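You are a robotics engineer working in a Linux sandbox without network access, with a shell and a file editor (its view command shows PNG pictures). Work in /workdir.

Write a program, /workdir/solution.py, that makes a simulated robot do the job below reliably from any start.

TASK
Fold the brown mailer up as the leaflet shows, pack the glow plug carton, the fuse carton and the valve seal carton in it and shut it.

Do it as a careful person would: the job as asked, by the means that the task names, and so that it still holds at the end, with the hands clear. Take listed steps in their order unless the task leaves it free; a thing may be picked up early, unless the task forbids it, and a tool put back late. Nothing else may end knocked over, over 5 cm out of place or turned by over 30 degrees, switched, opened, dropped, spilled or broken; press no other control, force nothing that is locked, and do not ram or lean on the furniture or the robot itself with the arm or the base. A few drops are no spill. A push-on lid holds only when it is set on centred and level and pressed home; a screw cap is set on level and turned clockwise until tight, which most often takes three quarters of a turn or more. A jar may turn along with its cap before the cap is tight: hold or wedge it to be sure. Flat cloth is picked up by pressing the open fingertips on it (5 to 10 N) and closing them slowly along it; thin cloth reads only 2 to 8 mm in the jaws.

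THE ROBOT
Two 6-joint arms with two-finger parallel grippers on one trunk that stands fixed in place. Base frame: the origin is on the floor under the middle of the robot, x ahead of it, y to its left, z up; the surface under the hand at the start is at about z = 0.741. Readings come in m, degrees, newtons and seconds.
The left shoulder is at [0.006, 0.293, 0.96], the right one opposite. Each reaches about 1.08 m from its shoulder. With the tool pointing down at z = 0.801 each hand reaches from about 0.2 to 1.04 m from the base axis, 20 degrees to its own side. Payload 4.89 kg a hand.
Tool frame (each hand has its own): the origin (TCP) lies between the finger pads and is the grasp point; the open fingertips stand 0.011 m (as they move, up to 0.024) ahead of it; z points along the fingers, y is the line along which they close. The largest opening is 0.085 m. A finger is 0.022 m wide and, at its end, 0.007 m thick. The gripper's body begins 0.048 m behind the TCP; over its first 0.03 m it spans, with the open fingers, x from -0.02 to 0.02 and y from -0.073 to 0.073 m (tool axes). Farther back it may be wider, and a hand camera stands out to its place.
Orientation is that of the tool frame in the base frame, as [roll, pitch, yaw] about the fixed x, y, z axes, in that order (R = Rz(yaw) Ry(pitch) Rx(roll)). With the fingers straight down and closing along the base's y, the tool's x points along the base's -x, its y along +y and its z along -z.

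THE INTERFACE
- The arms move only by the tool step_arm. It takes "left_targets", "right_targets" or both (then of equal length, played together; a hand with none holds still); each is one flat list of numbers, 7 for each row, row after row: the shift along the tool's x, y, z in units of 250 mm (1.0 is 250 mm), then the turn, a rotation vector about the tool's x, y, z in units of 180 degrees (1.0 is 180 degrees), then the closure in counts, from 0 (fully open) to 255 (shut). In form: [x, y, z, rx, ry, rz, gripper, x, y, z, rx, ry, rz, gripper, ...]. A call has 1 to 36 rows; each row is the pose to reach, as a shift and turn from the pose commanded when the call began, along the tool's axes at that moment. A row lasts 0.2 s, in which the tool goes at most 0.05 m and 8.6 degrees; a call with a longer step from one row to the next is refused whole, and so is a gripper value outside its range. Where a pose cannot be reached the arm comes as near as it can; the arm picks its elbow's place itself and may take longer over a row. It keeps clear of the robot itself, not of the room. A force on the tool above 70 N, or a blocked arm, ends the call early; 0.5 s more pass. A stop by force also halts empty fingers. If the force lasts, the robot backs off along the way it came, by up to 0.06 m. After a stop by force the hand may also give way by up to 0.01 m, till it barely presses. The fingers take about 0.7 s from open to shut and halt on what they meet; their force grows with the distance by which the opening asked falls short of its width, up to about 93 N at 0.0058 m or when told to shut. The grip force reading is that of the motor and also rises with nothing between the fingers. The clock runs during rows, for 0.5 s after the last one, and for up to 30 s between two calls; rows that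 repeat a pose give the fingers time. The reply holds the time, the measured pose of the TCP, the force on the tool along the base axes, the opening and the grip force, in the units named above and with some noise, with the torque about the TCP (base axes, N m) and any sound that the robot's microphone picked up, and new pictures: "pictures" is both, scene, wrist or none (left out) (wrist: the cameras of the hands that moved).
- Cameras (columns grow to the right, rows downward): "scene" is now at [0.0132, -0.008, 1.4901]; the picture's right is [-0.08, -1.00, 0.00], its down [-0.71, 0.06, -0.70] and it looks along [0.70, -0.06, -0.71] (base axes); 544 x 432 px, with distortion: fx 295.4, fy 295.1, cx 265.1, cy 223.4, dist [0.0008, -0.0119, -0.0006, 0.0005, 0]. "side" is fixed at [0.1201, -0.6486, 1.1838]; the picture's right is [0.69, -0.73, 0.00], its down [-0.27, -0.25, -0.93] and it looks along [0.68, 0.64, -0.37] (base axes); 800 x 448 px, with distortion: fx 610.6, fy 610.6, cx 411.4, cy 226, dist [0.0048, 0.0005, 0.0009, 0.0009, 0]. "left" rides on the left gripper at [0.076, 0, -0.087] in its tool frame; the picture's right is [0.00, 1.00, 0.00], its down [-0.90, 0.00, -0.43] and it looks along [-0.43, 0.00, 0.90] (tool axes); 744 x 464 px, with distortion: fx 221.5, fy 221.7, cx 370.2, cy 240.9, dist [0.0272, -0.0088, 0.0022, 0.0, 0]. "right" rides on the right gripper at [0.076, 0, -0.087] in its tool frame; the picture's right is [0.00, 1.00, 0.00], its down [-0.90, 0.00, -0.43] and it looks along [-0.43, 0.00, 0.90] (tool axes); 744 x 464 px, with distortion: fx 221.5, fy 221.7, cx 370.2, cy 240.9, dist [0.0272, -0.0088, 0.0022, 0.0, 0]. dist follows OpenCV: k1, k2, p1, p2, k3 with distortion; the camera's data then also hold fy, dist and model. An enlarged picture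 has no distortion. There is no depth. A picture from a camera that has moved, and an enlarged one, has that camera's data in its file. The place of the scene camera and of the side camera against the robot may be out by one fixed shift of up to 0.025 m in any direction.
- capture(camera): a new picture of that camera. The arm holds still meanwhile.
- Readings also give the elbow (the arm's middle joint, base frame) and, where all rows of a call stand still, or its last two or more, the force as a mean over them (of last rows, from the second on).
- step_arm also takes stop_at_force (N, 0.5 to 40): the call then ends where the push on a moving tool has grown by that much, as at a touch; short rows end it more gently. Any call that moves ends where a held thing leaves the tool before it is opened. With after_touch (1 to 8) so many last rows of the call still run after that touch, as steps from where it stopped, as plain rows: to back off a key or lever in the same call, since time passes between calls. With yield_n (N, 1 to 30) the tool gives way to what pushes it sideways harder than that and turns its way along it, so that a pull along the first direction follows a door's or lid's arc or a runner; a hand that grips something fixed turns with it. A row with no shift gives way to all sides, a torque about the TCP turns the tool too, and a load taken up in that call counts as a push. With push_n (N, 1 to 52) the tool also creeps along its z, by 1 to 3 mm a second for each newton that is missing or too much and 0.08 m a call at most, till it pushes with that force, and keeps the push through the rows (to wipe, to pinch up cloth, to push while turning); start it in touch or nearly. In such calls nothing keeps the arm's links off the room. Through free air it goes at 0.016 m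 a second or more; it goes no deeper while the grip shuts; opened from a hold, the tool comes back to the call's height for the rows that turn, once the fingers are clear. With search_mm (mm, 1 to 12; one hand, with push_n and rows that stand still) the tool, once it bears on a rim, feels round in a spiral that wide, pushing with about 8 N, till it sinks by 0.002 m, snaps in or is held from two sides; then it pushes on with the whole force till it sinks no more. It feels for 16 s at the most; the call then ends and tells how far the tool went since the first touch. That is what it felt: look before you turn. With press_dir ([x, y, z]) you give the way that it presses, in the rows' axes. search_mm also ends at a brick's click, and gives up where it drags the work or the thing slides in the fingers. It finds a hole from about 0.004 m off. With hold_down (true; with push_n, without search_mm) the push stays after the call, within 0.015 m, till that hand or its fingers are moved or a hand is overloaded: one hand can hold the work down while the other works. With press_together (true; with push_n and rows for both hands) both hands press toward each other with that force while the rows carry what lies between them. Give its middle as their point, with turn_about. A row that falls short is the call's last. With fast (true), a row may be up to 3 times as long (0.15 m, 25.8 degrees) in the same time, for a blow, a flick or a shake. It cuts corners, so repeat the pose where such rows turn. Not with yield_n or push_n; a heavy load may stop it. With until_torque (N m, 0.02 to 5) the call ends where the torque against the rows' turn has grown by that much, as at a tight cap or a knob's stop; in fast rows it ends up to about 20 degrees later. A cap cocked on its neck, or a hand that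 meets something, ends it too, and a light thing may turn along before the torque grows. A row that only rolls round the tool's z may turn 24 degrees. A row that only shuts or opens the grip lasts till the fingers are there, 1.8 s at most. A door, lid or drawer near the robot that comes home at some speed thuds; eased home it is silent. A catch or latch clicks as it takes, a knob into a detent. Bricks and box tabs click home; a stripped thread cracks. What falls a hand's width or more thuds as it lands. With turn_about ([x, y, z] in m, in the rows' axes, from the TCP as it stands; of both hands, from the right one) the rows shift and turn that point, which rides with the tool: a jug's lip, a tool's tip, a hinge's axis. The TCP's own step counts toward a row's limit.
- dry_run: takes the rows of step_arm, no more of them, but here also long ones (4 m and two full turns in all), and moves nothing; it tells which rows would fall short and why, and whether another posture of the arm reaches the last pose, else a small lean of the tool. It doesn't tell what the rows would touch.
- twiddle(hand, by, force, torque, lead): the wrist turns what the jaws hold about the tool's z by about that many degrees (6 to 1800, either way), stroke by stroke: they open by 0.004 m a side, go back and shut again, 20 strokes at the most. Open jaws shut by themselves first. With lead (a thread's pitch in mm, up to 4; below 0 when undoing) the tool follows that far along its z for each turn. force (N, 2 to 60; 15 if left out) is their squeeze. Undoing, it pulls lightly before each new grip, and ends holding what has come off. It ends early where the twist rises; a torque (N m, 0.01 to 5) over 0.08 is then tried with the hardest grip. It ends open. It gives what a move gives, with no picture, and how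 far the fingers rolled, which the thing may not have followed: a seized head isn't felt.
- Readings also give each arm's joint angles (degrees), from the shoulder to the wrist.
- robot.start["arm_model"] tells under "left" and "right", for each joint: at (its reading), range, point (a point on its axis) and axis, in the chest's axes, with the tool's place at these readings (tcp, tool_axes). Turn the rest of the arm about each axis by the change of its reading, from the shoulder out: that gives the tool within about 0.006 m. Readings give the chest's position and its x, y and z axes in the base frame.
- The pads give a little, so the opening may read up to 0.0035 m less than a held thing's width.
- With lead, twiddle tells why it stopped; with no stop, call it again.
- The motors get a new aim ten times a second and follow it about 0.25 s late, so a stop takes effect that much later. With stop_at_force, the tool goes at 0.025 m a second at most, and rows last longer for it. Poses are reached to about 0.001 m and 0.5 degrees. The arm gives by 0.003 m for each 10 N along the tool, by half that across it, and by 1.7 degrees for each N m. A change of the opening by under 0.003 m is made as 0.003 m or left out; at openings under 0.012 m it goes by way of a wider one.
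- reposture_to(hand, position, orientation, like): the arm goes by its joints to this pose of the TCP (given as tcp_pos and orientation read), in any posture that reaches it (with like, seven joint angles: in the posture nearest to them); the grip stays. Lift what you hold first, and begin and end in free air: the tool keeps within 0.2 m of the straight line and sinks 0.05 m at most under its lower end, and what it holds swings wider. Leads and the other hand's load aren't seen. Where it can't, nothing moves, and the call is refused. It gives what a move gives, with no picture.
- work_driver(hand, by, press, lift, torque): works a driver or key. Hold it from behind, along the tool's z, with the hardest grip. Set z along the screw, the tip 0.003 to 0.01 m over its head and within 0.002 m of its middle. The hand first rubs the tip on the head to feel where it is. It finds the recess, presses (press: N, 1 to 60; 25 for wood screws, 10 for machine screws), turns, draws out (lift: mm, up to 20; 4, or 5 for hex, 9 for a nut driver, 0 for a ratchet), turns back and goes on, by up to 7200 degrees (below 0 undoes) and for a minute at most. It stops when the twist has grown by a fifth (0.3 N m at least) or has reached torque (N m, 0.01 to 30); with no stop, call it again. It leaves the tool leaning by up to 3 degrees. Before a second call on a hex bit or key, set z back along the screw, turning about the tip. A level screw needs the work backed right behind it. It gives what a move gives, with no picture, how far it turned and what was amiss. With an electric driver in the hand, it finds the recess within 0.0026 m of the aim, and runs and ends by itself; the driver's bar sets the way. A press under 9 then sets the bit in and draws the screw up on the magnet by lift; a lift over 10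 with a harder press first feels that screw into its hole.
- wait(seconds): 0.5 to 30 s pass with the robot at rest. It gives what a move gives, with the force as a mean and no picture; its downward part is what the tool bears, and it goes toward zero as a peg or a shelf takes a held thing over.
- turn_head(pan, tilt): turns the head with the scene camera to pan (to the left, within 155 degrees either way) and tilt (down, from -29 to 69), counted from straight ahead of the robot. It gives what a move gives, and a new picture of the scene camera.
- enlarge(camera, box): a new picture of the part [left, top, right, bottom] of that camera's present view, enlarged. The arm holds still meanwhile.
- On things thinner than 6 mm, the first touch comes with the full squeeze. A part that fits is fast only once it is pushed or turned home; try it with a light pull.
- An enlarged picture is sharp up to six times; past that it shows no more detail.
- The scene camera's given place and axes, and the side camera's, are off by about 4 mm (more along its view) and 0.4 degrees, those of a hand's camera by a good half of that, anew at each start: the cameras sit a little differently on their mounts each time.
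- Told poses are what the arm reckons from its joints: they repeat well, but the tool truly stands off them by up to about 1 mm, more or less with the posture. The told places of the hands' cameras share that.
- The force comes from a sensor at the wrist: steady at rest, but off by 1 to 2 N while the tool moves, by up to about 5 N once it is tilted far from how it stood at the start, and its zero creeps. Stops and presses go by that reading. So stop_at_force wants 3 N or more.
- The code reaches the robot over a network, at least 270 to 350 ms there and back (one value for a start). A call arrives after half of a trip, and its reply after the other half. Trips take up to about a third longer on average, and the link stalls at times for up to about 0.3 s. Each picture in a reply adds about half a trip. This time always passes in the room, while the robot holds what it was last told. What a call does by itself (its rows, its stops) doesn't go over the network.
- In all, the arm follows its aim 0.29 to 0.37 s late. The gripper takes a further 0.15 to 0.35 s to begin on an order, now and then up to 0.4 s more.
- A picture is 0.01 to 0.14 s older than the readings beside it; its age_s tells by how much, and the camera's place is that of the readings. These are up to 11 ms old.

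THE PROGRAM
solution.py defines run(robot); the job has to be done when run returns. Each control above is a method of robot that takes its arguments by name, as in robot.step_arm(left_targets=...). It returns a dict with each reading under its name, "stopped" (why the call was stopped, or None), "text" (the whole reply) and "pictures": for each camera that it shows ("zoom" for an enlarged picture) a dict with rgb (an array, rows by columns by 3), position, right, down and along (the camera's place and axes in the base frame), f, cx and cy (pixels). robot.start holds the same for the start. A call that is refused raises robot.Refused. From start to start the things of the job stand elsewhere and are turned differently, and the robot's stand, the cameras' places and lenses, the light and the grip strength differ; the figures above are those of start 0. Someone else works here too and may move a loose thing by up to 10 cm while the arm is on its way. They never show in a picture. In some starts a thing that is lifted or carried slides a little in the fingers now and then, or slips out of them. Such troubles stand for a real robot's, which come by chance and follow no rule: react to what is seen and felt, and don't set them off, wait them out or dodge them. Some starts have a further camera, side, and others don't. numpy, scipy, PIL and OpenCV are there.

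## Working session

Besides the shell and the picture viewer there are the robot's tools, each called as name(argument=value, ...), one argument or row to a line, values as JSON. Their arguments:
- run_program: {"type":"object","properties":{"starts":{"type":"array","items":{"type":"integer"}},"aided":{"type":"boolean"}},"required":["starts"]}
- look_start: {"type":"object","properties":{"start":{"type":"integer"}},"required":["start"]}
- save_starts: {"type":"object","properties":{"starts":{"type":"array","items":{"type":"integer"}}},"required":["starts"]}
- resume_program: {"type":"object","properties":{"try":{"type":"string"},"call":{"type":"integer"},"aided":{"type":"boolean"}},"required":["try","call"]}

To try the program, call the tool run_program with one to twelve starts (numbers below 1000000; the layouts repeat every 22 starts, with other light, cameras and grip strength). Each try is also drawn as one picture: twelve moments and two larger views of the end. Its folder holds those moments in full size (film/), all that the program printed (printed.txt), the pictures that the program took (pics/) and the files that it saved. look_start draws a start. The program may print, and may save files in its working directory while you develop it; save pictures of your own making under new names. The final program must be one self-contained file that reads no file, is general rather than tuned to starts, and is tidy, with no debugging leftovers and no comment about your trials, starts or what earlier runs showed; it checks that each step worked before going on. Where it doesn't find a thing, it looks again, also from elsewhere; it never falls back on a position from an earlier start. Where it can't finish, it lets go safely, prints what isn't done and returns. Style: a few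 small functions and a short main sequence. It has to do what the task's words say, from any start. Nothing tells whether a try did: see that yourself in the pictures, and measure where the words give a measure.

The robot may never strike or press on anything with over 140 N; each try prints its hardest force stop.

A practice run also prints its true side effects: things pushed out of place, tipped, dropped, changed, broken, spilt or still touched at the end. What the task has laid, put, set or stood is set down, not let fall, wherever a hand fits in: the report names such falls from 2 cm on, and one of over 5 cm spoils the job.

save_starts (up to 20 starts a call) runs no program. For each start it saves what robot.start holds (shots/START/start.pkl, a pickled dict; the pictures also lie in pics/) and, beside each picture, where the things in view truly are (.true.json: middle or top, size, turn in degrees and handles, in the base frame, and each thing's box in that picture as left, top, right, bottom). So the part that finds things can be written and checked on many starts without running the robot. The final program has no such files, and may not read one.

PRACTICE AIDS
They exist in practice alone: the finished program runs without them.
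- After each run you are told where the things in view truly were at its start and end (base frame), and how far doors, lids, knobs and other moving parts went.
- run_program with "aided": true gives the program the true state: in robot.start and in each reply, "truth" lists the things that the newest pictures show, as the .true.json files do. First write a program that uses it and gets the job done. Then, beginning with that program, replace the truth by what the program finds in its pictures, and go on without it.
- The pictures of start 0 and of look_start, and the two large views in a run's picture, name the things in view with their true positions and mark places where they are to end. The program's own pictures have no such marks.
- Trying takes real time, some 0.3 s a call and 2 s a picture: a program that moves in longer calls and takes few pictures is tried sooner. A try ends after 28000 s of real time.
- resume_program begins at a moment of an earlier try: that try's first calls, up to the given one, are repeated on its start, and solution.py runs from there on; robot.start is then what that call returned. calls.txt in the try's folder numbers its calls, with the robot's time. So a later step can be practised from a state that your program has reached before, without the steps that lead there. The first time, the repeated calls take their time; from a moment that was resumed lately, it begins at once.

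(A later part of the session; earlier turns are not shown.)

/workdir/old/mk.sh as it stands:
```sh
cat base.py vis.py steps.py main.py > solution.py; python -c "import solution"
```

```bash
cd /workdir && sed -n 420,700p src/3steps.py; cat src/4main.py; cat src/9dev.py
```

```text
def close_left_side(box):
    grip_wall(box, "right")
    box.look()
    close_side(box, "left")
    drop_wall(box, "right")
    box.look()


def close_sides(box):
    if "right" not in box.locked:
        close_right_side(box)
    if "left" not in box.locked:
        close_left_side(box)


# ---------------------------------------------------------------- cartons

def astride(height, opening):
    return (0, 0, height), aim(15), min(opening, 85)


def draw_nearer(carton, line, hand, distance):
    """Hook the fingertips behind a far carton, with the camera on top, and draw it along the line toward the arm."""
    slant = carton.yaw - line.yaw
    tip = vec(0, 26 + 0.5 / np.max(np.abs([sin(slant), cos(slant)]) / carton.shape[:2]), 13)
    lean = np.clip(-spare_reach(hand, line.pose(tip, aim())) / 4, 30, 58)
    hook, turning = (tip, aim(lean, -90, 80, -SIDE[hand])), ((0, -100 - distance, 200), aim(15, -90, 0, -SIDE[hand]))
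    line.go(hand, turning, offset(hook, 0, -90, 130), offset(hook, 0, -20, 32))
    if not line.go(hand, offset(hook, 0, 0, 20), hook, step=5, stop_at_force=5) or line.tip(hand)[0][2] < 21:
        line.shift(hand, (0, -distance, 0), step=10, stop_at_force=8)
    line.shift(hand, (0, 0, 50), step=10)
    line.go(hand, turning)


def close_gently(arms, hand):
    """Close in by the jaws' smallest stroke till it falls short: asked for a millimetre less, they crush a carton."""
    free = arms.opening(hand)
    for start in (1.6, 1.95, 2.3) * 8:
        arms.move({hand: [(*arms.goal[hand][:2], free + extra) for extra in (6, start)]})
        before = arms.opening(hand)
        arms.jaws(hand, free - 0.5)
        free = min(free, arms.opening(hand))
        if arms.squeeze(hand) > 4 or 0.8 < before - arms.opening(hand) < 2.15:
            break
    arms.gripped[hand] = free


def take(carton, hand):
    """Look at a carton from close by, grip it and lift it. Tells whether it is held."""
    arms, planned = carton.arms, carton.variant(carton.origin)
    carton.go(hand, offset(astride(200, 85), 0, -35, 0), astride(60, 85), astride(60, 85))
    seen = carton.look(hand)
    carton.yaw = planned.yaw + wrap(carton.yaw - planned.yaw, 180)
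    if not seen or np.linalg.norm(carton.origin - planned.origin) > 15 or abs(carton.yaw - planned.yaw) > 20:
        return False
    width, _, height = carton.shape
    carton.go(hand, astride(height + 10, width + 20))
    if carton.go(hand, astride(7, width + 20), step=4, stop_at_force=5):
        return False
    carton.go(hand, astride(6, min(width + 5, 79.5)), step=0.15)
    close_gently(arms, hand)
    carton.shift(hand, (0, 0, 30), step=10)
    return arms.holds(hand) and arms.opening(hand) > width - 6


def carry(frame, hand, *way):
    for pose in way:
        if frame.arms.holds(hand):
            frame.go(hand, (*pose, frame.arms.goal[hand][2]), step=30)


def set_down(frame, hand, pose):
    """Lower the held carton until it touches, then let go. Tells whether it was still held."""
    carry(frame, hand, offset(pose, 0, 0, 28))
    if not frame.arms.holds(hand):
        return False
    frame.shift(hand, (0, 0, -30), step=3, stop_at_force=4)
    frame.arms.jaws(hand, frame.arms.gripped.pop(hand) + 6)
    frame.shift(hand, -85 * pose[1][:, 2], step=20)
    return True


def handle(carton, box, deliver):
    """One go at getting hold of a carton and delivering it; ends with a look at the result."""
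    hand = "left" if carton.origin[1] > box.origin[1] else "right"
    outward = carton.origin[:2] - ARM_BASE[hand]
    line = Frame(box.arms, carton.origin, np.degrees(np.arctan2(outward[1], outward[0])) - 90)
    carton.yaw = line.yaw + wrap(carton.yaw - line.yaw, 180)
    spare = spare_reach(hand, carton.pose(*astride(0, 85)))
    if spare < -15:
        draw_nearer(carton, line, hand, 15 - spare)
    elif take(carton, hand):
        deliver(hand)
    if hand in box.arms.gripped:
        let_go(box, hand)
    park(box, hand)
    look_for_cartons(box)


def clear_way(box):
    """Set aside the cartons that lie where the blank has to go, or that the raised lid would screen."""
    def gaps(points):
        swept = np.vstack([place.at(OUTLINE) for place in route(box)])
        return np.minimum(cdist(points, swept).min(axis=1), np.abs(box.table.local(points)[:, 0]) - 200)

    def in_way():
        return [carton for carton in box.cartons if gaps(carton.footprint()).min() < 18]

    def aside(carton, hand):
        others = [other.origin for other in box.cartons if other is not carton]
        spots = box.table.spots(80, 240, 20).reshape(-1, 3)
        spots = spots[np.linalg.norm(spots[:, :2] - ARM_BASE[hand], axis=1) < WRIST_REACH]
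        room = np.min([gaps(spots) - carton.shape.max() / 2 - 35, cdist(spots, others).min(axis=1) - 115,
                       SIDE[hand] * box.table.local(spots)[:, 0] - 320], axis=0)
        spot = spots[np.argmax(10 * np.minimum(room, 0) - np.linalg.norm(spots - carton.origin, axis=1))]
        set_down(box.table, hand, (box.table.local(spot) + (0, 0, 6), aim(15)))

    def step():
        carton = in_way()[0]
        handle(carton, box, lambda hand: aside(carton, hand))
    look_for_cartons(box)
    until(lambda: not in_way(), step, "a carton lies in the blank's way", tries=9)


def square_up(box, hand, width):
    """Push the slanting long carton round till it lies along the back wall."""
    start = vec(-34 * SIDE[hand], -28, CARD + 7), aim(3)
    park(box, hand)
    hold_rim(box, OTHER[hand])
    box.go(hand, offset(start, 0, 0, 110), offset(start, 0, 0, 35))
    box.go(hand, start, ((12 * SIDE[hand], 45 - width, CARD + 7), aim(15)), step=4, stop_at_force=5)
    box.shift(hand, (0, -4, 0))
    box.shift(hand, (0, -20, 85), step=20)
    release(box, OTHER[hand])


def put_in(carton, box, hand):
    """The long carton goes to the back and the short ones in front of it; a twist keeps the knuckles off the walls."""
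    side, half = carton.side, carton.shape[0] / 2
    if side:
        level, spot = aim(15), vec(side * (68 - half), -15, CARD + 5 + half * sin(15))
        twist = turn((0, 1, 0), -15 * side)
    else:
        level, spot = aim(15, 0, 0, SIDE[hand]), vec(-16 * SIDE[hand], 3.5, CARD + 6)
        twist = turn(UP, -41 * SIDE[hand]) @ turn((1, 0, 0), -5)
    beside = vec(SIDE[hand] * 240, -20, 36), level
    park(box, OTHER[hand])
    carry(box, hand, beside)
    box.look()
    carry(box, hand, offset(beside, 0, 0, 62), ((spot[0], -15, 98), level))
    if set_down(box, hand, (spot, twist @ level)) and not side:
        square_up(box, hand, carton.shape[0])


def pack(box):
    look_for_cartons(box)
    for carton in box.cartons:
        until(lambda: carton.packed, lambda: handle(carton, box, lambda hand: put_in(carton, box, hand)),
              f"the {carton.name} carton is not packed", tries=7)


# ---------------------------------------------------------------- lid

def fold_tuck_flap(box):
    """Pinch the flap with the left hand and bend it forward."""
    def pinch(lid, flap, opening=1, out=0):
        folds = {"back wall": 90, "lid": lid, "tuck flap": flap}
        return on_panel("tuck flap", (-48, 257 + out, CARD / 2), folds), aim(lid + flap, -90, 180), opening

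    rest = box.folds["lid"], box.folds["tuck flap"]
    box.go("left", ((-200, 0, 265), aim(0, 0, 180), 50), pinch(*rest, 50, 60))
    box.go("left", pinch(*rest, 50), step=15)
    box.go("left", pinch(*rest))
    box.sweep("left", lambda k: pinch(*np.array(rest) * (1 - k) + vec(-32, 112) * k), 0, 1, 15)
    box.sweep("left", lambda k: pinch(-32 + 40 * k, 112 - 54 * k), 0, 1, 9)
    box.go("left", pinch(8, 58, 40))
    box.go("left", pinch(5, 58, 40, 70), step=15)
    park(box, "left")
    box.look({"tuck flap": 56})


def fold_wing(box, hand):
    """Sweep a wing inward with one finger while the other backs the lid."""
    side, attitude = SIDE[hand], aim(55, 0, 0, SIDE[hand])

    def around(angle, gap=0):
        off = 1.5 + 6.3 * sin(angle) + 3.25 * abs(cos(angle)) + gap
        v = 59.75 - 38 * sin(angle) + off * cos(angle)
        opening = np.interp(angle, (90, 130), (62, 58 - v))
        return (side * (87.2 + 38 * cos(angle) + off * sin(angle)), v + opening / 2, 108), attitude, opening

    start = around(0, 22)
    box.go(hand, offset(start, side * 70, 0, 110), offset(start, side * 70, 0, 30))
    box.go(hand, start, step=20)
    box.sweep(hand, around, 0, 168, 27, step=8)
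    box.arms.robot.wait(seconds=4)
    box.go(hand, ((side * 58, 25, 108), attitude, 78), ((side * 125, 25, 118), attitude, 78), step=8)
    box.shift(hand, (side * 40, 0, 40))
    park(box, hand)
    box.look({hand + " lid wing": 95})


def fold_lid_flaps(box):
    grip_wall(box, "right")
    slide(box, "right", box.table.at((box.table.origin[1] - 170, 100, 0)), -90)
    box.look()
    until(lambda: box.folds["tuck flap"] > 45, lambda: fold_tuck_flap(box), "the tuck flap is not folded")
    until(lambda: box.folds["left lid wing"] > 80, lambda: fold_wing(box, "left"), "the left wing is not folded")
    drop_wall(box, "right")
    box.look()
    grip_wall(box, "left")
    box.look()
    until(lambda: box.folds["right lid wing"] > 80, lambda: fold_wing(box, "right"), "the right wing is not folded")
    drop_wall(box, "left")
    box.look()


def straddle(lid, flap, on_flap, on_lid):
    """Left hand with one fingertip on the flap and one on the lid, so far from the crease between them."""
    folds = {"back wall": 90, "lid": lid, "tuck flap": flap}
    near, far = on_panel("tuck flap", (5, 235.2 + on_flap, 0), folds), on_panel("lid", (5, 235.2 - on_lid, 0), folds)
    span = far - near
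    return (near + far) / 2, aim(np.degrees(np.arctan2(span[2], span[1])), -90, 180), np.linalg.norm(span)


def shut_lid(box):
    """Keep the flap bent in while the lid comes down, then press the lid home."""
    lid = max(0, box.folds["lid"] - 2)

    def above(height):
        return on_panel("lid", (5, 240 + height, 8), {"back wall": 90, "lid": lid}), aim(lid, -90, 180), 70

    box.go("left", ((-200, 0, 260), aim(0, 0, 180), 70), above(60))
    box.go("left", above(0), step=8)
    lid = min(lid, 30)
    box.go("left", straddle(lid, 100, 40, 16), straddle(lid, 112, 40, 22), step=4)
    box.sweep("left", lambda angle: straddle(angle, 112 + angle / 10, 40, 22 + angle / 6), lid, 60, 20)
    box.go("left", straddle(66, 100, 30, 30), straddle(70, 70, 30, 30), straddle(80, 35, 28, 30),
           straddle(90, 0, 25, 30), straddle(94, 0, 25, 30), step=4)
    release(box, "left")
    box.look({"lid": 91, "tuck flap": 90})


def shut(box):
    hold_rim(box, "right")
    until(lambda: box.folds["lid"] > 85 and box.folds["tuck flap"] > 72, lambda: shut_lid(box), "the lid is not shut")
    release(box, "right")
    box.look()


# ---------------------------------------------------------------- the job

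def feel_table(box):
    """Take the table's height from a touch on the blank."""
    hand = "left" if box.origin[1] > 0 else "right"
    spot = Frame(box.arms, box.origin, -90)
    spot.go(hand, ((0, 0, 150), aim(15)), ((0, 0, 22), aim(15)), ((0, 0, 22), aim(15)))
    box.arms.tare(hand)
    if not spot.shift(hand, (0, 0, -40), step=2.5, stop_at_force=5):
        raise Unfinished("the table is not where it was seen")
    box.arms.bear(8, hand)
    place, attitude = box.arms.measured(hand)
    box.origin[2] = place[2] + attitude[2, 2] * tip_reach(0) - tip_radius(attitude) - CARD
    release(box, hand)


def survey(box):
    """Find the blank and the table, and true the cameras on the blank's outline."""
    arms = box.arms
    look_round(arms, box.find_flat, "the mailer")
    feel_table(box)
    views = look_round(arms, lambda views: box.follow(views) > 0.4, "the mailer")
    above = Frame(arms, (min(box.origin[0], 800), *box.origin[1:]), -90)
    above.move({hand: [((SIDE[hand] * 150, 0, 200), aim(15, 0, 0, SIDE[hand]), 85)] * 3 for hand in HANDS})
    views += [arms.cameras[hand].view() for hand in HANDS]
    park(box, *HANDS)
    mounts = [unknown for camera in arms.cameras.values() for unknown in camera.unknowns()]
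    box.fit(box.sights(views + box.views()), [(vars(box), "scale", 0.02), *mounts], blurs=(8, 4, 2, 1.5))
    box.table = Table(arms, (610, 0, box.origin[2]), -90)
    look_round(arms, box.table.find, "the table's edge")
    elbow_room = np.clip(box.table.origin[0] - 550, 0, 50)
    box.table.work_at(np.clip(box.origin[1], -elbow_room, elbow_room))
    box.cartons = [Carton(box.table, name) for name in CARTONS]


def raise_walls(box):
    until(lambda: box.folds["back wall"] > 64, lambda: fold_back_wall(box), "the back wall is not raised")
    until(lambda: box.folds["front wall"] > 62, lambda: fold_front_wall(box), "the front wall is not raised")


def persist(stage, box):
    """Do a stage; after a mishap let go, see how the mailer stands and go on from there."""
    for _ in range(2):
        try:
            return stage(box)
        except Unfinished as mishap:
            print(f"Trying again, since {mishap}.")
        let_go(box, *HANDS)
        look_round(box.arms, lambda views: box.follow(views, box.free_creases(), WIDE) > 0.3, "the mailer")
    stage(box)


def run(robot):
    box = Mailer(Arms(robot), (830, 0, TABLE_HEIGHT))
    job = {"folding the mailer": (survey, clear_way, raise_walls, prepare_sides, close_sides),
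           "packing the cartons": (pack,),
           "shutting the mailer": (fold_lid_flaps, shut)}
    try:
        for part in list(job):
            for stage in job[part]:
                persist(stage, box)
            del job[part]
    except (Unfinished, robot.Refused) as trouble:
        print(f"Not done: {', '.join(job)} ({trouble}).")
        with contextlib.suppress(Unfinished, robot.Refused):
            let_go(box, *HANDS)


# ---------------------------------------------------------------- development only
import pickle, sys, time, traceback
np.set_printoptions(precision=1, suppress=True, linewidth=220)
DEV=dict(call=0,replies=[],worst=np.zeros(3),notes=[])
def short(n): return ''.join(w[0] for w in n.split())
def log(*a):
    with open('log.txt','a') as f: print(*a,file=f)
def where():
    f=sys._getframe(1); out=[]
    while f and f.f_code.co_name not in('run','job'):
        if f.f_code.co_name not in('send','dev_send','move','go','shift','sweep','until','<lambda>','step','shots','jaws','look','dev_follow','dev_find','dev_measure','found','look_round','f'): out.append(f.f_code.co_name)
        f=f.f_back
    return '<'.join(out[:2])
class Counted:
    def __init__(s,robot): s.r=robot; s.start=robot.start; s.Refused=robot.Refused
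    def __getattr__(s,n):
        def f(**k):
            r=getattr(s.r,n)(**k); DEV['call']+=1; r['call']=DEV['call']
            if n=='step_arm': DEV['replies']=[]
            elif r.get('pictures'): DEV['replies'].append(r)
            return r
        return f
plain_send=Arms.send
def dev_send(s,batch,**o):
    n=plain_send(s,batch,**o); r=s.reading; B=DEV.get('box'); t=f"{DEV['call']} {r['clock']:.0f}s {where()}"
    for h in HANDS:
        F=vec(*r[h+'_ft_force'])
        if B is not None and (h in batch or np.abs(F).max()>7):
            p,R=s.measured(h); w=s.opening(h)
            t+=f" | {h[0]} {B.local(p+R[:,2]*tip_reach(w))} F{(F@turn(UP,B.yaw)).round().astype(int)}"+(f' w{w:.1f} g{s.squeeze(h):.0f}' if w>0.5 else '')
    odd=[l[:170] for l in r['text'].split('\n') if not l.startswith(('clock','left_','right_','chest','head','stops so')) and not any(k in l for k in('joints allow','as much as was asked'))]
    if r['stopped']: odd=[l for l in odd if r['stopped'][:30] not in l]+['STOP '+r['stopped'].replace('as much as was asked','ASKED')[:150]]
    log(t,*(['!!']+odd if odd else [])); return n
Arms.send=dev_send
def truth(): return {t['name']:t for r in DEV['replies'][-3:] for t in r.get('truth') or []}
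def shots(kind,thing,free=()):
    pics=[{**{k:v for k,v in c.items() if k!='rgb'},'name':n,'png':cv2.imencode('.png',c['rgb'])[1]} for r in DEV['replies'][-3:] for n,c in r['pictures'].items()]
    with open('shots.pkl','ab') as f:
        pickle.dump(dict(kind=kind,call=DEV['call'],where=where(),free=free,truth=truth(),pics=pics,cams={n:(c.cast,c.error) for n,c in thing.arms.cameras.items()},
            prior={k:v for k,v in vars(thing).items() if k not in('arms','cartons','table')}),f)
def true_pose(T):
    m=T['brown mailer']; a=np.radians(m['yaw']); c=vec(*m['centre']); ang=[]
    for n,t in T.items():
        if 'outer wall' in n or ('wall top' in n and abs(t['centre'][2]-c[2])<0.01):
            d=vec(*t['pivot'])-c; b=np.arctan2(d[1],d[0])+(np.pi if 'left' in n else 0)
            ang.append((b-a+np.pi)%(2*np.pi)-np.pi)
    return c*1000,np.degrees(a+np.clip(np.mean(ang or [0]),-0.008,0.008))
def true_folds(T):
    now={n[13:]:t['now'] for n,t in T.items() if 'now' in t}
    if 'brown mailer' not in T: return now
    F=Frame(None,*true_pose(T))
    def piv(*ends): 
        p=[F.local(vec(*t['pivot'])*1000)[1:] for n,t in T.items() if n.endswith(ends) and 'pivot' in t]; return np.mean(p,0) if p else None
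    for n,ends,sg in(('back wall',('back ear','mailer lid'),1),('front wall',('front ear',),-1)):
        p=piv(*ends)
        if n not in now and p is not None: now[n]=np.degrees(np.arctan2(p[1],sg*p[0]-56.5))
    p=piv('wing','tuck flap')
    if 'lid' not in now and p is not None and 'back wall' in now:
        b=now['back wall']; now['lid']=wrap(np.degrees(np.arctan2(p[1]-68.7*sin(b),p[0]-56.5-68.7*cos(b)))-b)
    return now
plain_follow=Mailer.follow
def dev_follow(B,views,creases=(),*rest,**k):
    DEV['box']=B; shots('box',B,creases); was=B.variant(B.origin); q=plain_follow(B,views,creases,*rest,**k); T=truth(); tf=true_folds(T); e=''
    if 'brown mailer' in T: c,y=true_pose(T); e=vec(*-B.local(c)[:2],wrap(B.yaw-y)); DEV['worst']=np.maximum(DEV['worst'],np.abs(e)*('stage' in DEV))
    log(f"{DEV['call']}    LOOK {where()} q{q:.2f} moved {was.local(B.origin)[:2]} {B.yaw-was.yaw:.1f} err {e}",*[f'{short(n)}={a:.0f}/{tf.get(n,np.nan):.0f}' for n,a in B.folds.items() if n in creases or abs(a-was.folds[n])>4 or abs(a-tf.get(n,a))>(12 if 'top' in n or 'inner' in n else 6.5)])
    if 'brown mailer' in T and len(B.locked)==2:
        F=Frame(None,*true_pose(T)); ins=[f"{n[0]}{F.local(vec(*t['centre'])*1000).round()+(0,0,1.5)} y{wrap(t['yaw']-F.yaw,180):.0f} t{t['tilt']}" for n,t in T.items() if 'carton' in n and abs(F.local(vec(*t['centre'])*1000)[0])<95]
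        if ins: log('   inside',*ins)
    return q
Mailer.follow=dev_follow
plain_measure=Carton.measure
def dev_measure(C,views,*rest):
    if len(views)==1: shots('carton',C)
    q=plain_measure(C,views,*rest); t=truth().get(C.name+' carton'); e=''
    if t: e=vec(*C.local(vec(*t['centre'])*1000)[:2],wrap(C.yaw-t['yaw']+90*(C.name!='fuse'),180),*(C.shape-vec(*t['size'])[[0,1,2] if C.name=='fuse' else [1,0,2]]*1000))
    log('   carton',C.name,DEV['box'].local(C.origin)[:2].round(),round(C.yaw-DEV['box'].yaw),C.shape,f'q{q:.2f} err',e); return q
Carton.measure=dev_measure
plain_area=Carton.area_in
def dev_area(C,*a):
    r=plain_area(C,*a)
    if r>5: log('   carton',C.name,'area in box',round(r))
    return r
Carton.area_in=dev_area
STAGES='clear_way raise_walls prepare_sides close_sides pack fold_lid_flaps shut'.split()
RESUME=None
def staged(name):
    plain=globals()[name]
    def f(box,*rest):
        A=box.arms; keep=A.robot,A.reading; A.robot=None; A.reading={k:v for k,v in A.reading.items() if k not in('pictures','truth')}
        for c in A.cameras.values(): c.last.rgb=c.last.rgb[...,:0].copy()
        with open(f'state_{name}{2 if DEV.get("stage")==name else ""}.pkl','wb') as out: pickle.dump((DEV['call'],box),out)
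        A.robot,A.reading=keep; log(DEV['call'],'==== STAGE',name); DEV['stage']=name
        return plain(box,*rest)
    globals()[name]=f
for _n in STAGES: staged(_n)
import types; _m=sys.modules['sol']=types.ModuleType('sol')
for _n,_c in list(globals().items()):
    if isinstance(_c,type) and _c.__module__==Counted.__module__ and _c is not Counted: _c.__module__='sol'; setattr(_m,_n,_c)
def resumed(robot):
    import base64
    DEV['call'],box=pickle.loads(base64.b64decode(RESUME[2])); box.arms.robot=robot; assert abs(robot.start.get('clock',0)-box.arms.reading['clock'])<8 or 'clock' not in robot.start; DEV.update(box=box)
    for n in STAGES[STAGES.index(RESUME[0]):STAGES.index(RESUME[1])+1]: persist(globals()[n],box)
job=run
def run(robot):
    try: (resumed if RESUME else job)(Counted(robot))
    except Exception: print(traceback.format_exc()[-700:])
    B=DEV['box']; print(DEV.get('stage'),DEV['call'],DEV['worst'],*[f'{short(n)}={a:.0f}' for n,a in B.folds.items() if abs(a-92)>8 and n!='floor'])
```

```bash
cd /workdir && cat src/2vision.py
```

```text
# ---------------------------------------------------------------- seeing

def grid(*axes):
    return np.stack(np.meshgrid(*axes, indexing="ij"), axis=-1).astype(float)


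def span(reach, step):
    return step * np.arange(-(reach // step), reach // step + 1)


def sample(image, pixels):
    """An image's values at pixels; NaN outside it."""
    spots = np.float32(pixels).reshape(len(pixels), -1, 2)
    values = cv2.remap(image, spots, None, cv2.INTER_LINEAR, borderValue=(np.nan,) * 4)
    return values.reshape(pixels.shape[:-1] + image.shape[2:])


class Camera:
    """A camera with its colour cast and the error of its mount (shift and turn in its own axes)."""

    def __init__(self, arms, name):
        self.arms, self.name, self.cast, self.error, self.last = arms, name, np.ones(3), np.zeros(6), None

    def view(self):
        self.last = View(self, self.arms.robot.capture(camera=self.name)["pictures"][self.name])
        return self.last

    def close_up(self, points):
        """An enlarged view of points, for a camera that has not moved since its last view."""
        pixels, size = self.last.project(points), self.last.rgb.shape[1::-1]
        corners = np.clip([pixels.min(axis=0) - 10, pixels.max(axis=0) + 10], 0, size)
        reply = self.arms.robot.enlarge(camera=self.name, box=corners.astype(int).ravel().tolist())
        return View(self, reply["pictures"]["zoom"])

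    def unknowns(self):
        spreads = (12, 12, 12, 0.4, 0.4, 0.4) if self.name == "scene" else (2, 2, 2.5, 0.25, 0.25, 0.25)
        return [(self.error, k, spread) for k, spread in enumerate(spreads)]


class View:
    def __init__(self, camera, picture):
        self.camera, self.rgb = camera, np.float32(picture["rgb"])
        self.position = 1000 * vec(*picture["position"])
        self.axes = np.column_stack([picture[axis] for axis in ("right", "down", "along")])
        self.focal, self.centre = vec(picture["f"], picture.get("fy", picture["f"])), vec(picture["cx"], picture["cy"])
        self.distortion = picture.get("dist", np.zeros(5))

    def eye(self):
        return self.position + self.axes @ self.camera.error[:3]

    def project(self, points):
        rays = (points - self.eye()) @ (self.axes @ turn(self.camera.error[3:], 1))
        flat = rays[..., :2] / np.maximum(rays[..., 2:], 1)
        k1, k2, p1, p2, k3 = self.distortion
        r2 = np.minimum(flat[..., :1] ** 2 + flat[..., 1:] ** 2, 4.5)
        stretch = 1 + r2 * (k1 + r2 * (k2 + r2 * k3)) + 2 * (flat @ (p2, p1))[..., None]
        return (flat * stretch + r2 * (p2, p1)) * self.focal + self.centre

    def at(self, image, points):
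        return sample(image, self.project(points))

    def colours(self):
        return cv2.GaussianBlur(self.rgb, (0, 0), 0.7) / np.float32(self.camera.cast)

    def balance(self, points):
        """Take the camera's colour cast from points that lie mostly on the grey table."""
        colours = self.at(self.rgb, points).reshape(-1, 3)
        tints = colours[colours.mean(axis=1) > 45]
        tints /= tints.mean(axis=1, keepdims=True)
        warmth = tints[:, 0] - tints[:, 2]
        self.camera.cast = np.median(tints[warmth < np.percentile(warmth, 60)], axis=0)


def edges_of(faces):
    """Start and end of every edge of some convex faces, and the normal of its face."""
    counts = list(map(len, faces))
    starts, ends = np.vstack(faces), np.vstack([part for face in faces for part in (face[1:], face[:1])])
    first = np.cumsum([0] + counts[:-1])
    normals = unit(np.cross(ends[first] - starts[first], ends[first + 1] - starts[first + 1]))
    return starts, ends, np.repeat(normals, counts, axis=0), first


def cover(edges, eye, rays):
    """How far behind a face's plane the ends of rays lie, at the most, of the faces in their line of sight."""
    starts, ends, normals, first = edges
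    sides = rays @ np.cross(starts - eye, ends - eye).T
    meets = np.minimum.reduceat(sides, first, axis=1) * np.maximum.reduceat(sides, first, axis=1) > 0
    planes = np.sum((starts - eye) * normals, axis=1)[first]
    return np.where(meets, (rays @ normals[first].T - planes) * np.sign(planes), -np.inf).max(axis=1)


class Sight:
    """The short pieces of a thing's edges that one view shows, and what the picture holds across them."""

    def __init__(self, thing, view):
        self.thing, self.view, self.colours, self.mask = thing, view, view.colours(), thing.mask(view)

    def pick(self, edges):
        starts, ends, normals, first = edges
        eye, lengths = self.view.eye(), np.linalg.norm(ends - starts, axis=1)
        counts = np.round(lengths / self.thing.piece).astype(int)
        edge = np.repeat(np.arange(len(starts)), counts)
        share = ((np.arange(len(edge)) - (np.cumsum(counts) - counts)[edge] + 0.5) / counts[edge])[:, None]
        along = unit(ends - starts)[edge]
        outward = np.cross(along, normals[edge])
        rays = starts[edge] + share * (ends - starts)[edge] - eye
        beyond, within = (cover(edges, eye, rays + way * outward) for way in (5, -4))
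        shown = (beyond < -1.5) & (within < 1) & np.isfinite(self.view.at(self.mask, eye + rays))
        self.edge, self.share, self.free = edge[shown], share[shown], np.isinf(beyond[shown])
        facing = -np.sum(unit(rays) * normals[edge], axis=1, keepdims=True)[shown]
        self.lift = self.thing.thickness / 2 * np.clip(3 * facing, -1, 1)
        points = self.points(edges)
        self.pixels = self.view.project(points)
        self.along = self.view.project(points + along[shown]) - self.pixels
        normal = unit(self.along[:, ::-1] * (1, -1))
        sideways = unit(np.cross(along, rays))[shown]
        sideways *= np.where(np.sum(sideways * outward[shown], axis=1, keepdims=True) < 0, -1, 1)
        self.across = normal * np.sum(normal * (self.view.project(points + sideways) - self.pixels), axis=1)[:, None]
        self.grain = 1 / np.linalg.norm(self.across, axis=1)
        return shown.any()

    def points(self, edges):
        starts, ends, normals = (part[self.edge] for part in edges[:3])
        return starts + self.share * (ends - starts) + self.lift * normals

    def shifts(self, edges):
        """How far outward the pieces seem to move, in millimetres, if the edges lie like this."""
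        return np.sum((self.view.project(self.points(edges)) - self.pixels) * self.across, axis=1) * self.grain ** 2

    def strength(self, offsets):
        """How much the picture looks like each piece's edge at offsets outward from it, from 0 to 1."""
        def profile(image, pixels):
            steps = (offsets + pixels * np.maximum(self.grain, 0.6)[:, None])[..., None, None]
            spread = np.linspace(-0.4, 0.4, 5)[:, None] * self.thing.piece * self.along[:, None, None]
            return sample(image, self.pixels[:, None, None] + steps * self.across[:, None, None] + spread).mean(axis=2)
        inner, outer = profile(self.colours, -1), profile(self.colours, 1)
        change = np.linalg.norm((inner - outer) @ vec((0.33, 1.5, 0), (0.33, 0, 1), (0.33, -1.5, -1)), axis=-1)
        light = (profile(self.colours, -3) + profile(self.colours, 3)).mean(axis=-1) + 30
        contrast = change ** 2 / (change ** 2 + (0.08 * light) ** 2)
        ending = np.clip(profile(self.mask, -3) - profile(self.mask, 3), -0.3, 0.7)
        return np.nan_to_num(contrast * (0.3 + ending * self.free[:, None])), np.nan_to_num(change)


class Thing(Frame):
    """Something on the table that is found by laying the edges of its faces over pictures."""

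    def sights(self, views):
        return [Sight(self, view) for view in views]

    def visible(self, sights):
        edges = edges_of(self.faces())
        return [sight for sight in sights if sight.pick(edges)]

    def agreement(self, sights):
        """For each visible piece of edge, how well the pictures bear it out."""
        offsets = span(4, 1)
        return np.concatenate([[0]] + [(sight.strength(offsets)[0] * np.exp(-offsets ** 2 / 18)).max(axis=1)
                                       for sight in self.visible(sights)])

    def score(self, sights):
        return np.sum(self.agreement(sights) - 0.15)

    def variant(self, origin, turned=0):
        other = copy.copy(self)
        other.origin, other.yaw, other.shape = vec(*origin), self.yaw + turned, self.shape.copy()
        return other

    def become(self, variant):
        self.origin, self.yaw, self.shape = variant.origin, variant.yaw, variant.shape

    def search(self, sights, reach, swing, step):
        """The variant, on a coarse grid of places round this one, whose outline fits best."""
        shifts, options = grid(span(reach, step), span(reach, step), [0]).reshape(-1, 1, 3), {}
        radius = np.linalg.norm(np.vstack(self.faces()).std(axis=0))
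        for turned in span(swing, np.degrees(1.2 * step / radius)):
            other = self.variant(self.origin, turned)
            votes = -np.linalg.norm(shifts[:, 0], axis=1) / reach
            for sight in other.visible(sights):
                some = np.flatnonzero(sight.free)[::2]
                if len(some):
                    pixels = sight.view.project(sight.points(edges_of(other.faces()))[some] + shifts)
                    inner, outer = (sample(sight.mask, pixels + way * step * sight.across[some]) for way in (-1, 1))
                    votes += np.nansum(inner - outer, axis=1)
            other.origin += shifts[votes.argmax(), 0]
            options[other] = votes.max()
        return max(options, key=options.get)

    def fit(self, sights, unknowns=(), blurs=(6, 2.5, 1.5)):
        """Adjust the place, and unknowns given as (holder, key, spread), till the edges lie on the pictures' edges."""
        unknowns = [(self.origin, 0, 15), (self.origin, 1, 15), (vars(self), "yaw", 8), *unknowns]
        total = np.zeros(len(unknowns))
        for widest in blurs:
            seen, offsets = self.visible(sights), span(2.5 * widest + 1, 0.5)
            if not seen:
                return
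            strength, change = map(np.vstack, zip(*[sight.strength(offsets) for sight in seen]))
            peaks = strength * (change >= maximum_filter1d(change, 5, mode="constant", cval=np.inf)) + 1e-9
            noise = 1 + (0.4 * np.concatenate([sight.grain for sight in seen])) ** 2
            slopes = []
            for holder, key, spread in unknowns:
                holder[key] += spread / 100
                edges = edges_of(self.faces())
                slopes.append(100 * np.concatenate([sight.shifts(edges) for sight in seen]))
                holder[key] -= spread / 100
            slopes, step = np.array(slopes), np.zeros(len(unknowns))
            for blur in np.geomspace(widest, 0.5, 15):
                near = peaks * np.exp(-(offsets - (step @ slopes)[:, None]) ** 2 / (2 * (noise + blur ** 2))[:, None])
                targets = near ** 2 @ offsets / (np.sum(near ** 2, axis=1) + 1e-30)
                weighted = slopes * 0.3 * near.max(axis=1) / (noise + blur ** 2)
                step = np.linalg.solve(weighted @ slopes.T + np.eye(len(step)), weighted @ targets - total)
            total += step
            for (holder, key, spread), amount in zip(unknowns, step):
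                holder[key] += spread * amount

    def keep_best(self, sights, rivals):
        """Fit this thing and some variants of it, and take over one that fits clearly better."""
        for thing in (self, *rivals):
            thing.fit(sights, thing.unknowns())
        self.become(max((self, *rivals), key=lambda thing: thing.score(sights) + 2 * (thing is self)))


class Table(Thing):
    """The table top; its origin is the work place on its near edge, and its shape is its left and right end and depth."""
    piece, thickness, shape = 30, 0, vec(-600, 600, 730)

    def faces(self):
        left, right, depth = self.shape
        return [self.at(np.insert(strip(left, right, 0, depth), 2, 0, axis=1))]

    def mask(self, view):
        red, green, blue = cv2.split(view.colours())
        return np.clip(1.3 - 8 * np.abs(red - blue) / (green + 30), 0, 1) * np.clip(green / 25 - 1.4, 0, 1)

    def edge_contrast(self, views):
        """How much lighter it is just inside the near edge than just outside."""
        points = self.at(grid(span(520, 8), (-2, 2), [0])[:, :, 0])
        light = np.log(8 + np.vstack([view.at(view.rgb, points).mean(axis=2) for view in views]))
        return np.nanmean(np.clip(light[:, 1] - light[:, 0], -0.6, 0.6))

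    def find(self, views):
        sights = self.sights(views)
        rough = self.search(sights, 240, 15, 20)
        rough.fit(sights, [(rough.shape, k, 25) for k in range(3)], blurs=(20, 10, 5))
        options = [rough.variant(rough.at((0, v, 0)), turned) for v in span(16, 1) for turned in span(1.5, 0.15)]
        self.become(max(options, key=lambda table: table.edge_contrast(views)))
        return self.edge_contrast(views) > 0.15

    def work_at(self, y):
        along = (y - self.origin[1]) / sin(self.yaw)
        self.origin, self.shape = self.at((along, 0, 0)), self.shape - (along, along, 0)

    def spots(self, margin, depth, step):
        across = np.arange(self.shape[0] + margin, self.shape[1] - margin, step)
        return self.at(grid(across, np.arange(margin, depth, step), [0])[:, :, 0])


# name: (hue and its tolerance), (saturation and chroma that tell it from the mailer), usual shape, side in the mailer
CARTONS = {"glow plug": ((48, 21), (0.5, 95), (30, 106, 18), 0),
           "fuse": ((2, 21), (0.25, 40), (70, 45, 16), 1),
           "valve seal": ((130, 45), (0.25, 20), (50, 62, 17), -1)}


class Carton(Thing):
    """A carton; it is gripped across the first of its three sizes."""
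    piece, thickness, packed = 8, 0, False

    def __init__(self, table, name):
        super().__init__(table.arms, table.origin, table.yaw)
        self.name, ((self.hue, self.tolerance), self.vivid, self.usual, self.side) = name, CARTONS[name]

    def faces(self):
        foot, top = (self.at(np.insert(strip(-0.5, 0.5, -0.5, 0.5), 2, z, axis=1) * self.shape) for z in (0, 1))
        return [top] + [vec(foot[k - 1], foot[k], top[k], top[k - 1]) for k in range(4)]

    def footprint(self):
        return self.at(grid(span(0.5, 0.5), span(0.5, 0.25), [0]).reshape(-1, 3) * self.shape)

    def unknowns(self):
        return [(self.shape, k, 0.06 * size) for k, size in enumerate(self.usual)]

    def tint(self, view, palest=0.25, chroma=0):
        hue, saturation, value = cv2.split(cv2.cvtColor(view.colours(), cv2.COLOR_RGB2HSV))
        tests = (self.tolerance - np.abs(wrap(hue - self.hue))) / 7, 6 * (saturation - palest), value / 25 - 0.6
        return np.clip(tests, 0, 1).prod(axis=0) * (saturation * value > chroma)

    def mask(self, view):
        return np.clip(self.tint(view, 0.08) + np.maximum(view.colours().max(axis=2) / 35 - 4.5, 0), 0, 1)

    def measure(self, views, centre, reach):
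        sights, self.shape = self.sights(views), vec(*self.usual)
        rival = self.variant(centre).search(sights, reach, 90, 4)
        self.keep_best(sights, [rival, rival.variant(rival.origin, 90).search(sights, 12, 0, 3)])
        return self.agreement(sights).mean()

    def area_in(self, box, views):
        inside = box.at(grid(span(70, 2), span(50, 2), [20]))
        return np.nansum([view.at(self.tint(view, *self.vivid), inside) for view in views])

    def find(self, views, box):
        """Find the carton by its colour, in the mailer or else on the table."""
        self.packed = len(box.locked) == 2 and self.area_in(box, views) > 90
        if self.packed:
            return True
        spots = box.table.spots(15, 460, 5)
        tops = spots + (0, 0, 12)
        tints = [view.at(self.tint(view), tops) * box.leaves_free(view, tops) for view in views]
        evidence = cv2.GaussianBlur(np.nansum(tints, axis=0), (0, 0), 4)
        return evidence.max() > 0.35 and self.measure(views, spots.reshape(-1, 3)[evidence.argmax()], 36) > 0.25

    def look(self, hand):
        return self.measure([self.arms.cameras[hand].view()], self.origin, 20) > 0.45


NEAR, WIDE = (110, 20, 8), (300, 60, 10)


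class Mailer(Thing):
    """The mailer; its shape holds the angle of each panel's crease, and the loose creases are followed by eye."""
    piece, thickness = 16, CARD

    def __init__(self, arms, origin):
        super().__init__(arms, origin, -90)
        self.shape, self.loose, self.locked = dict.fromkeys(PANELS, 0.0), set(), set()
        self.table, self.cartons = None, []

    @property
    def folds(self):
        return self.shape

    def swing(self):
        """The turn that would set it square to the table's edge."""
        return wrap(self.table.yaw - self.yaw)

    def faces(self):
        return [self.at(on_panel(name, CORNERS[name], self.folds)) for name in PANELS]

    def unknowns(self):
        return [(self.folds, name, 5) for name in PANELS if name in self.loose]

    def mask(self, view):
        red, _, blue = cv2.split(view.colours())
        return np.clip(7 * (red - blue) / (red + 30) - 0.3, 0, 1)

    def leaves_free(self, view, points):
        rays = points.reshape(-1, 3) - view.eye()
        return np.isinf(cover(edges_of(self.faces()), view.eye(), rays)).reshape(points.shape[:-1])

    def free_creases(self):
        parts = [f"{hand} {part}" for hand in HANDS if hand not in self.locked for part in SIDE_PARTS[:3]]
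        walls = [] if self.locked else ["back wall", "front wall"]
        return [*walls, *parts, "lid", "tuck flap", "left lid wing", "right lid wing"]

    def expect(self, folds, loose=True):
        self.folds.update(folds)
        self.loose = self.loose | set(folds) if loose else self.loose - set(folds)

    def scan(self, sights, name):
        """Try a crease at all its angles."""
        expected, scores = self.folds[name], {}
        for angle in range(-8, 116, 4):
            self.folds[name] = angle
            scores[angle] = self.score(sights) - min(abs(angle - expected) / 15, 1.5)
        self.folds[name] = max(scores, key=scores.get)

    def follow(self, views, creases=(), region=NEAR):
        """Bring the model up to date with some views; tells how well they bear it out."""
        sights = self.sights(views)
        self.keep_best(sights, [self.search(sights, *region)])
        for name in creases:
            self.scan(sights, name)
        self.fit(sights, self.unknowns(), blurs=(3, 1.5))
        return self.agreement(sights).mean()

    def views(self, *more_faces):
        scene, *hands = self.arms.cameras.values()
        return [scene.close_up(np.vstack([*self.faces(), *more_faces]))] + [camera.view() for camera in hands]

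    def look(self, worked=()):
        """See where the mailer is, and how the creases just worked on stand; these come with their usual angles."""
        before = self.faces()
        for region in NEAR, WIDE, NEAR:
            self.expect(worked)
            known = self.origin.copy()
            if self.follow(self.views(*before), worked, region) > 0.25 and np.linalg.norm(self.origin - known) < 25:
                return
        raise Unfinished("the mailer is not to be seen where it was")

    def find_flat(self, views):
        """The first search, which also finds the cameras' colour casts and the table's rough height."""
        for view in views:
            view.balance(self.origin + grid(span(180, 8), span(450, 8), [0]))
        sights = self.sights(views)
        blank = self.search(sights[1:], 360, 180, 12)
        blank.fit(sights, [(blank.origin, 2, 10), *views[0].camera.unknowns()], blurs=(10, 6, 2.5))
        found = blank.agreement(sights).mean() > 0.45
        if found:
            self.become(blank)
        return found


def look_round(arms, found, what):
    """Look over the table from one standpoint after another till something is found; gives the last views."""
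    for ahead, apart, lean in ((560, 200, 22), (690, 370, 15), (640, 130, 15)):
        above = Frame(arms, (ahead, 0, TABLE_HEIGHT + 330), -90)
        above.move({hand: [((SIDE[hand] * apart, 0, 0), aim(lean), 85)] * 3 for hand in HANDS})
        views = [camera.view() for camera in arms.cameras.values()]
        if found(views):
            return views
    raise Unfinished(f"{what} is not to be seen")


def look_for_cartons(box):
    missing = [carton for carton in box.cartons if not carton.packed]

    def found(views):
        if box.follow(views) > 0.25:
            missing[:] = [carton for carton in missing if not carton.find(views, box)]
        return not missing
    look_round(box.arms, found, "a carton")
```

```bash
cd /workdir && cat lg.sh mk.sh; sh lg.sh 084 219 445 9999; ls runs | tail -12
```

```text
# lg.sh RUN START FROM TO [pattern]
f=$(find /workdir/runs/$1_start$2 -name log.txt); awk -v a=${3:-0} -v b=${4:-99999} '{ if ($1+0>0) n=$1+0; if (n>=a && n<=b) print }' $f | grep -E "${5:-.}" | grep -v "park<[^!]*$" | sed -E 's/\[ +/[/g; s/ +/ /g; s/\. / /g; s/\.\]/]/g' | cut -c1-${6:-210}
# mk.sh [RUN_startS FIRST_STAGE LAST_STAGE]
cd /workdir/src; cat 1core.py 2*.py 3steps.py 4main.py 9dev.py > ../solution.py
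if [ -n "$1" ]; then echo "RESUME=('$2','${3:-shut}','$(base64 -w0 ../runs/$1/state_$2.pkl)')" >> ../solution.py; grep "STAGE $2" ../runs/$1/log.txt; fi
445 LOOK look_for_cartons<handle q0.56 moved [0.2 0.2] -0.1 err [-0.3 0 0.3]
 inside g[-8 41 12.5] y0 t0 f[35 -17 10.5] y0 t0 v[-44 -16 11.5] y89 t0
 carton valve seal area in box 523
445 ==== STAGE fold_lid_flaps
446 914s grip_wall<fold_lid_flaps | r [94.2 -40 88.9] F[0 0 0] w30.4 g0
447 916s grip_wall<fold_lid_flaps | r [94.3 -20.5 45 ] F[1 -1 0] w30.4 g0
448 918s grip_wall<fold_lid_flaps | r [94 -20.3 43.5] F[0 -2 5] w9.6 g36
449 919s slide<fold_lid_flaps | r [94.4 -19.6 45.8] F[0 -1 -2] w9.6 g36
450 925s slide<fold_lid_flaps | r [94.9 -19.7 43.6] F[0 0 1] w9.6 g36
453 LOOK fold_lid_flaps<persist q0.45 moved [-1.1 1 ] -0.3 err [-0.2 0.8 -0.3]
 inside g[-8 41 11.5] y0 t0 f[36 -17 9.5] y0 t0 v[-43 -16 10.5] y89 t0
454 932s fold_tuck_flap<fold_lid_flaps | l [-48.4 58.1 262.1] F[0 0 0] w50.4 g0
455 935s fold_tuck_flap<fold_lid_flaps | l [-47.4 57.4 202.3] F[1 0 1] w50.4 g0
456 936s fold_tuck_flap<fold_lid_flaps | l [-47.5 57.5 202.4] F[1 0 1] w2.9 g30
457 940s fold_tuck_flap<fold_lid_flaps | l [-47.4 92.3 170.6] F[-2 -4 7] w2.9 g31
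458 943s fold_tuck_flap<fold_lid_flaps | l [-47.4 21.9 188.8] F[-1 0 6] w2.9 g31
459 945s fold_tuck_flap<fold_lid_flaps | l [-47.4 21.3 188.3] F[-2 -1 3] w40.0 g0
460 947s fold_tuck_flap<fold_lid_flaps | l [-47.9 -34.1 221.4] F[-2 -1 3] w40.0 g0
464 LOOK fold_tuck_flap<fold_lid_flaps q0.45 moved [0.1 -0.2] 0.0 err [-0.1 0.6 -0.2] tf=56/56
 inside g[-8 41 11.5] y0 t0 f[35 -17 9.5] y0 t0 v[-43 -17 10.5] y89 t0
465 957s fold_wing<fold_lid_flaps | l [-194.4 118.2 138.6] F[0 -1 2] w60.7 g0
466 959s fold_wing<fold_lid_flaps | l [-125 118.6 108.2] F[0 -1 2] w60.7 g0
467 966s fold_wing<fold_lid_flaps | l [-51.4 53.3 109.1] F[-1 -1 2] w10.8 g1
469 975s fold_wing<fold_lid_flaps | l [-124.6 25.8 118.4] F[0 0 2] w78.0 g0
470 976s fold_wing<fold_lid_flaps | l [-164.4 25.4 158.2] F[0 0 1] w78.0 g0
474 LOOK fold_wing<fold_lid_flaps q0.43 moved [-0.1 -0.3] 0.2 err [-0.2 0.3 -0.1] llw=96/nan
 inside g[-7 41 11.5] y0 t0 f[36 -17 9.5] y0 t0 v[-43 -17 10.5] y89 t0
475 984s drop_wall<fold_lid_flaps | r [95.6 -20.6 43.3] F[0 -1 0] w30.4 g0
476 986s drop_wall<fold_lid_flaps | r [95.6 -42.4 93.6] F[-1 -1 0] w30.4 g0
477 987s drop_wall<fold_lid_flaps | r [135.7 -82.4 123.3] F[0 -1 0] w30.4 g0
481 LOOK fold_lid_flaps<persist q0.53 moved [-0.3 -0.2] 0.2 err [-0.5 0 0.1]
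 inside g[-7 41 12.5] y0 t0 f[36 -17 10.5] y0 t0 v[-43 -17 11.5] y89 t0
482 994s grip_wall<fold_lid_flaps | l [-94.4 -40.4 87.5] F[0 -1 2] w30.4 g0
483 996s grip_wall<fold_lid_flaps | l [-94.7 -20.8 45.2] F[0 0 2] w30.4 g0
484 999s grip_wall<fold_lid_flaps | l [-94.9 -20.7 43.7] F[0 1 6] w9.6 g36
487 LOOK fold_lid_flaps<persist q0.51 moved [-0.1 0.2] 0.2 err [-0.6 0.3 0.3]
 inside g[-7 40 11.5] y0 t0 f[36 -18 9.5] y0 t0 v[-42 -18 11.5] y89 t0
488 1005s fold_wing<fold_lid_flaps | l [-94.9 -20.6 43.7] F[0 -2 10] w9.6 g35 | r [194.6 117.5 137.6] F[-3 -2 1] w62.4 g0
489 1007s fold_wing<fold_lid_flaps | l [-95 -20.5 43.7] F[1 1 10] w9.6 g36 | r [124.8 117.1 107.5] F[-3 -1 1] w62.4 g0
490 1014s fold_wing<fold_lid_flaps | r [51.7 51.9 107.9] F[1 -2 1] w12.4 g2
492 1022s fold_wing<fold_lid_flaps | r [124.5 24.9 118.1] F[-3 -2 0] w78.5 g0
493 1024s fold_wing<fold_lid_flaps | r [164.8 25.3 158.3] F[-3 -2 0] w78.5 g0
497 LOOK fold_wing<fold_lid_flaps q0.49 moved [0.5 -0.3] -0.2 err [-0.2 -0.1 0.2] rlw=97/nan
 inside g[-7 36 11.5] y0 t0 f[36 -24 9.5] y0 t0 v[-42 -23 10.5] y89 t0
498 1032s drop_wall<fold_lid_flaps | l [-95 -20.7 43.7] F[0 0 2] w30.4 g0
499 1034s drop_wall<fold_lid_flaps | l [-95.1 -42.2 92.3] F[0 0 2] w30.4 g0
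500 1035s drop_wall<fold_lid_flaps | l [-134.7 -82.1 122.7] F[0 -1 2] w30.4 g0
504 LOOK fold_lid_flaps<persist q0.51 moved [0.5 0.1] -0.1 err [-0.7 0.1 0.1]
 inside g[-8 36 12.5] y0 t0 f[35 -24 10.5] y0 t0 v[-43 -23 11.5] y89 t0
504 ==== STAGE shut
505 1043s hold_rim<shut | r [162.2 20.6 122.4] F[-2 -2 1]
506 1045s press<hold_rim | r [92 20.5 89.3] F[-2 -1 0]
507 1047s press<hold_rim | r [92 20.6 74.6] F[-2 -2 5]
508 1048s bear<press | r [91.9 20.9 74.1] F[-2 -4 12]
509 1049s bear<press | r [91.4 21.2 73.2] F[-2 -5 17]
510 1050s bear<press | r [91.8 21.4 73.2] F[-3 -5 19]
513 LOOK hold_rim<shut q0.49 moved [-0.1 0.1] 0.3 err [-0.7 0.2 0 ]
 inside g[-8 37 12.5] y-0 t0 f[35 -24 10.5] y-0 t0 v[-43 -23 11.5] y90 t0
514 1057s shut_lid<shut | l [5.8 50.5 245.7] F[0 0 1] w70.8 g0 | r [91.9 21 73.2] F[-2 -3 20]
515 1059s shut_lid<shut | l [4.5 50.2 186.8] F[0 0 3] w70.8 g1 | r [91.9 21 73.2] F[-2 -3 20]
516 1062s shut_lid<shut | l [4.4 37.8 164.4] F[1 0 3] w40.8 g1 !! STOP stopped in row 6 (left hand): the held thing left the tool; the commanded pose is now the measured one
517 1064s shut_lid<shut | l [4.2 38.1 162.6] F[-1 -1 4] w40.8 g1 | r [91.5 21.2 73.4] F[-3 -4 24]
518 1068s shut_lid<shut | l [4.8 -26.7 99.1] F[-1 -3 6] w40.8 g1 | r [92.3 21.7 73.3] F[-2 -3 24]
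519 1073s shut_lid<shut | l [5.5 -46.3 74.5] F[1 6 20] w58.3 g8 | r [92.3 20.8 73.1] F[-2 -3 24]
520 1075s release<shut_lid | l [4.9 -49.9 92.7] F[1 -1 1] w55.2 g0 | r [92 20.8 73.1] F[-2 -4 25]
524 LOOK shut_lid<shut q0.48 moved [0.3 -0.2] 0.3 err [-0.5 -0 0.3] l=91/81 tf=86/98
 inside g[-8 36 12.5] y-0 t0 f[35 -24 10.5] y-0 t0 v[-43 -23 11.5] y90 t0
525 1083s release<shut | r [92 19.2 89.8] F[-2 -2 0]
529 LOOK shut<persist q0.50 moved [0.3 -0.3] -0.3 err [-0.2 -0.3 0.1] l=94/79
 inside g[-8 36 12.5] y-0 t0 f[35 -25 10.5] y-0 t0 v[-42 -24 11.5] y90 t0
083_start211
083_start212
083_start214
083_start218
084_start206
084_start209
084_start210
084_start213
084_start215
084_start216
084_start218
084_start219
```

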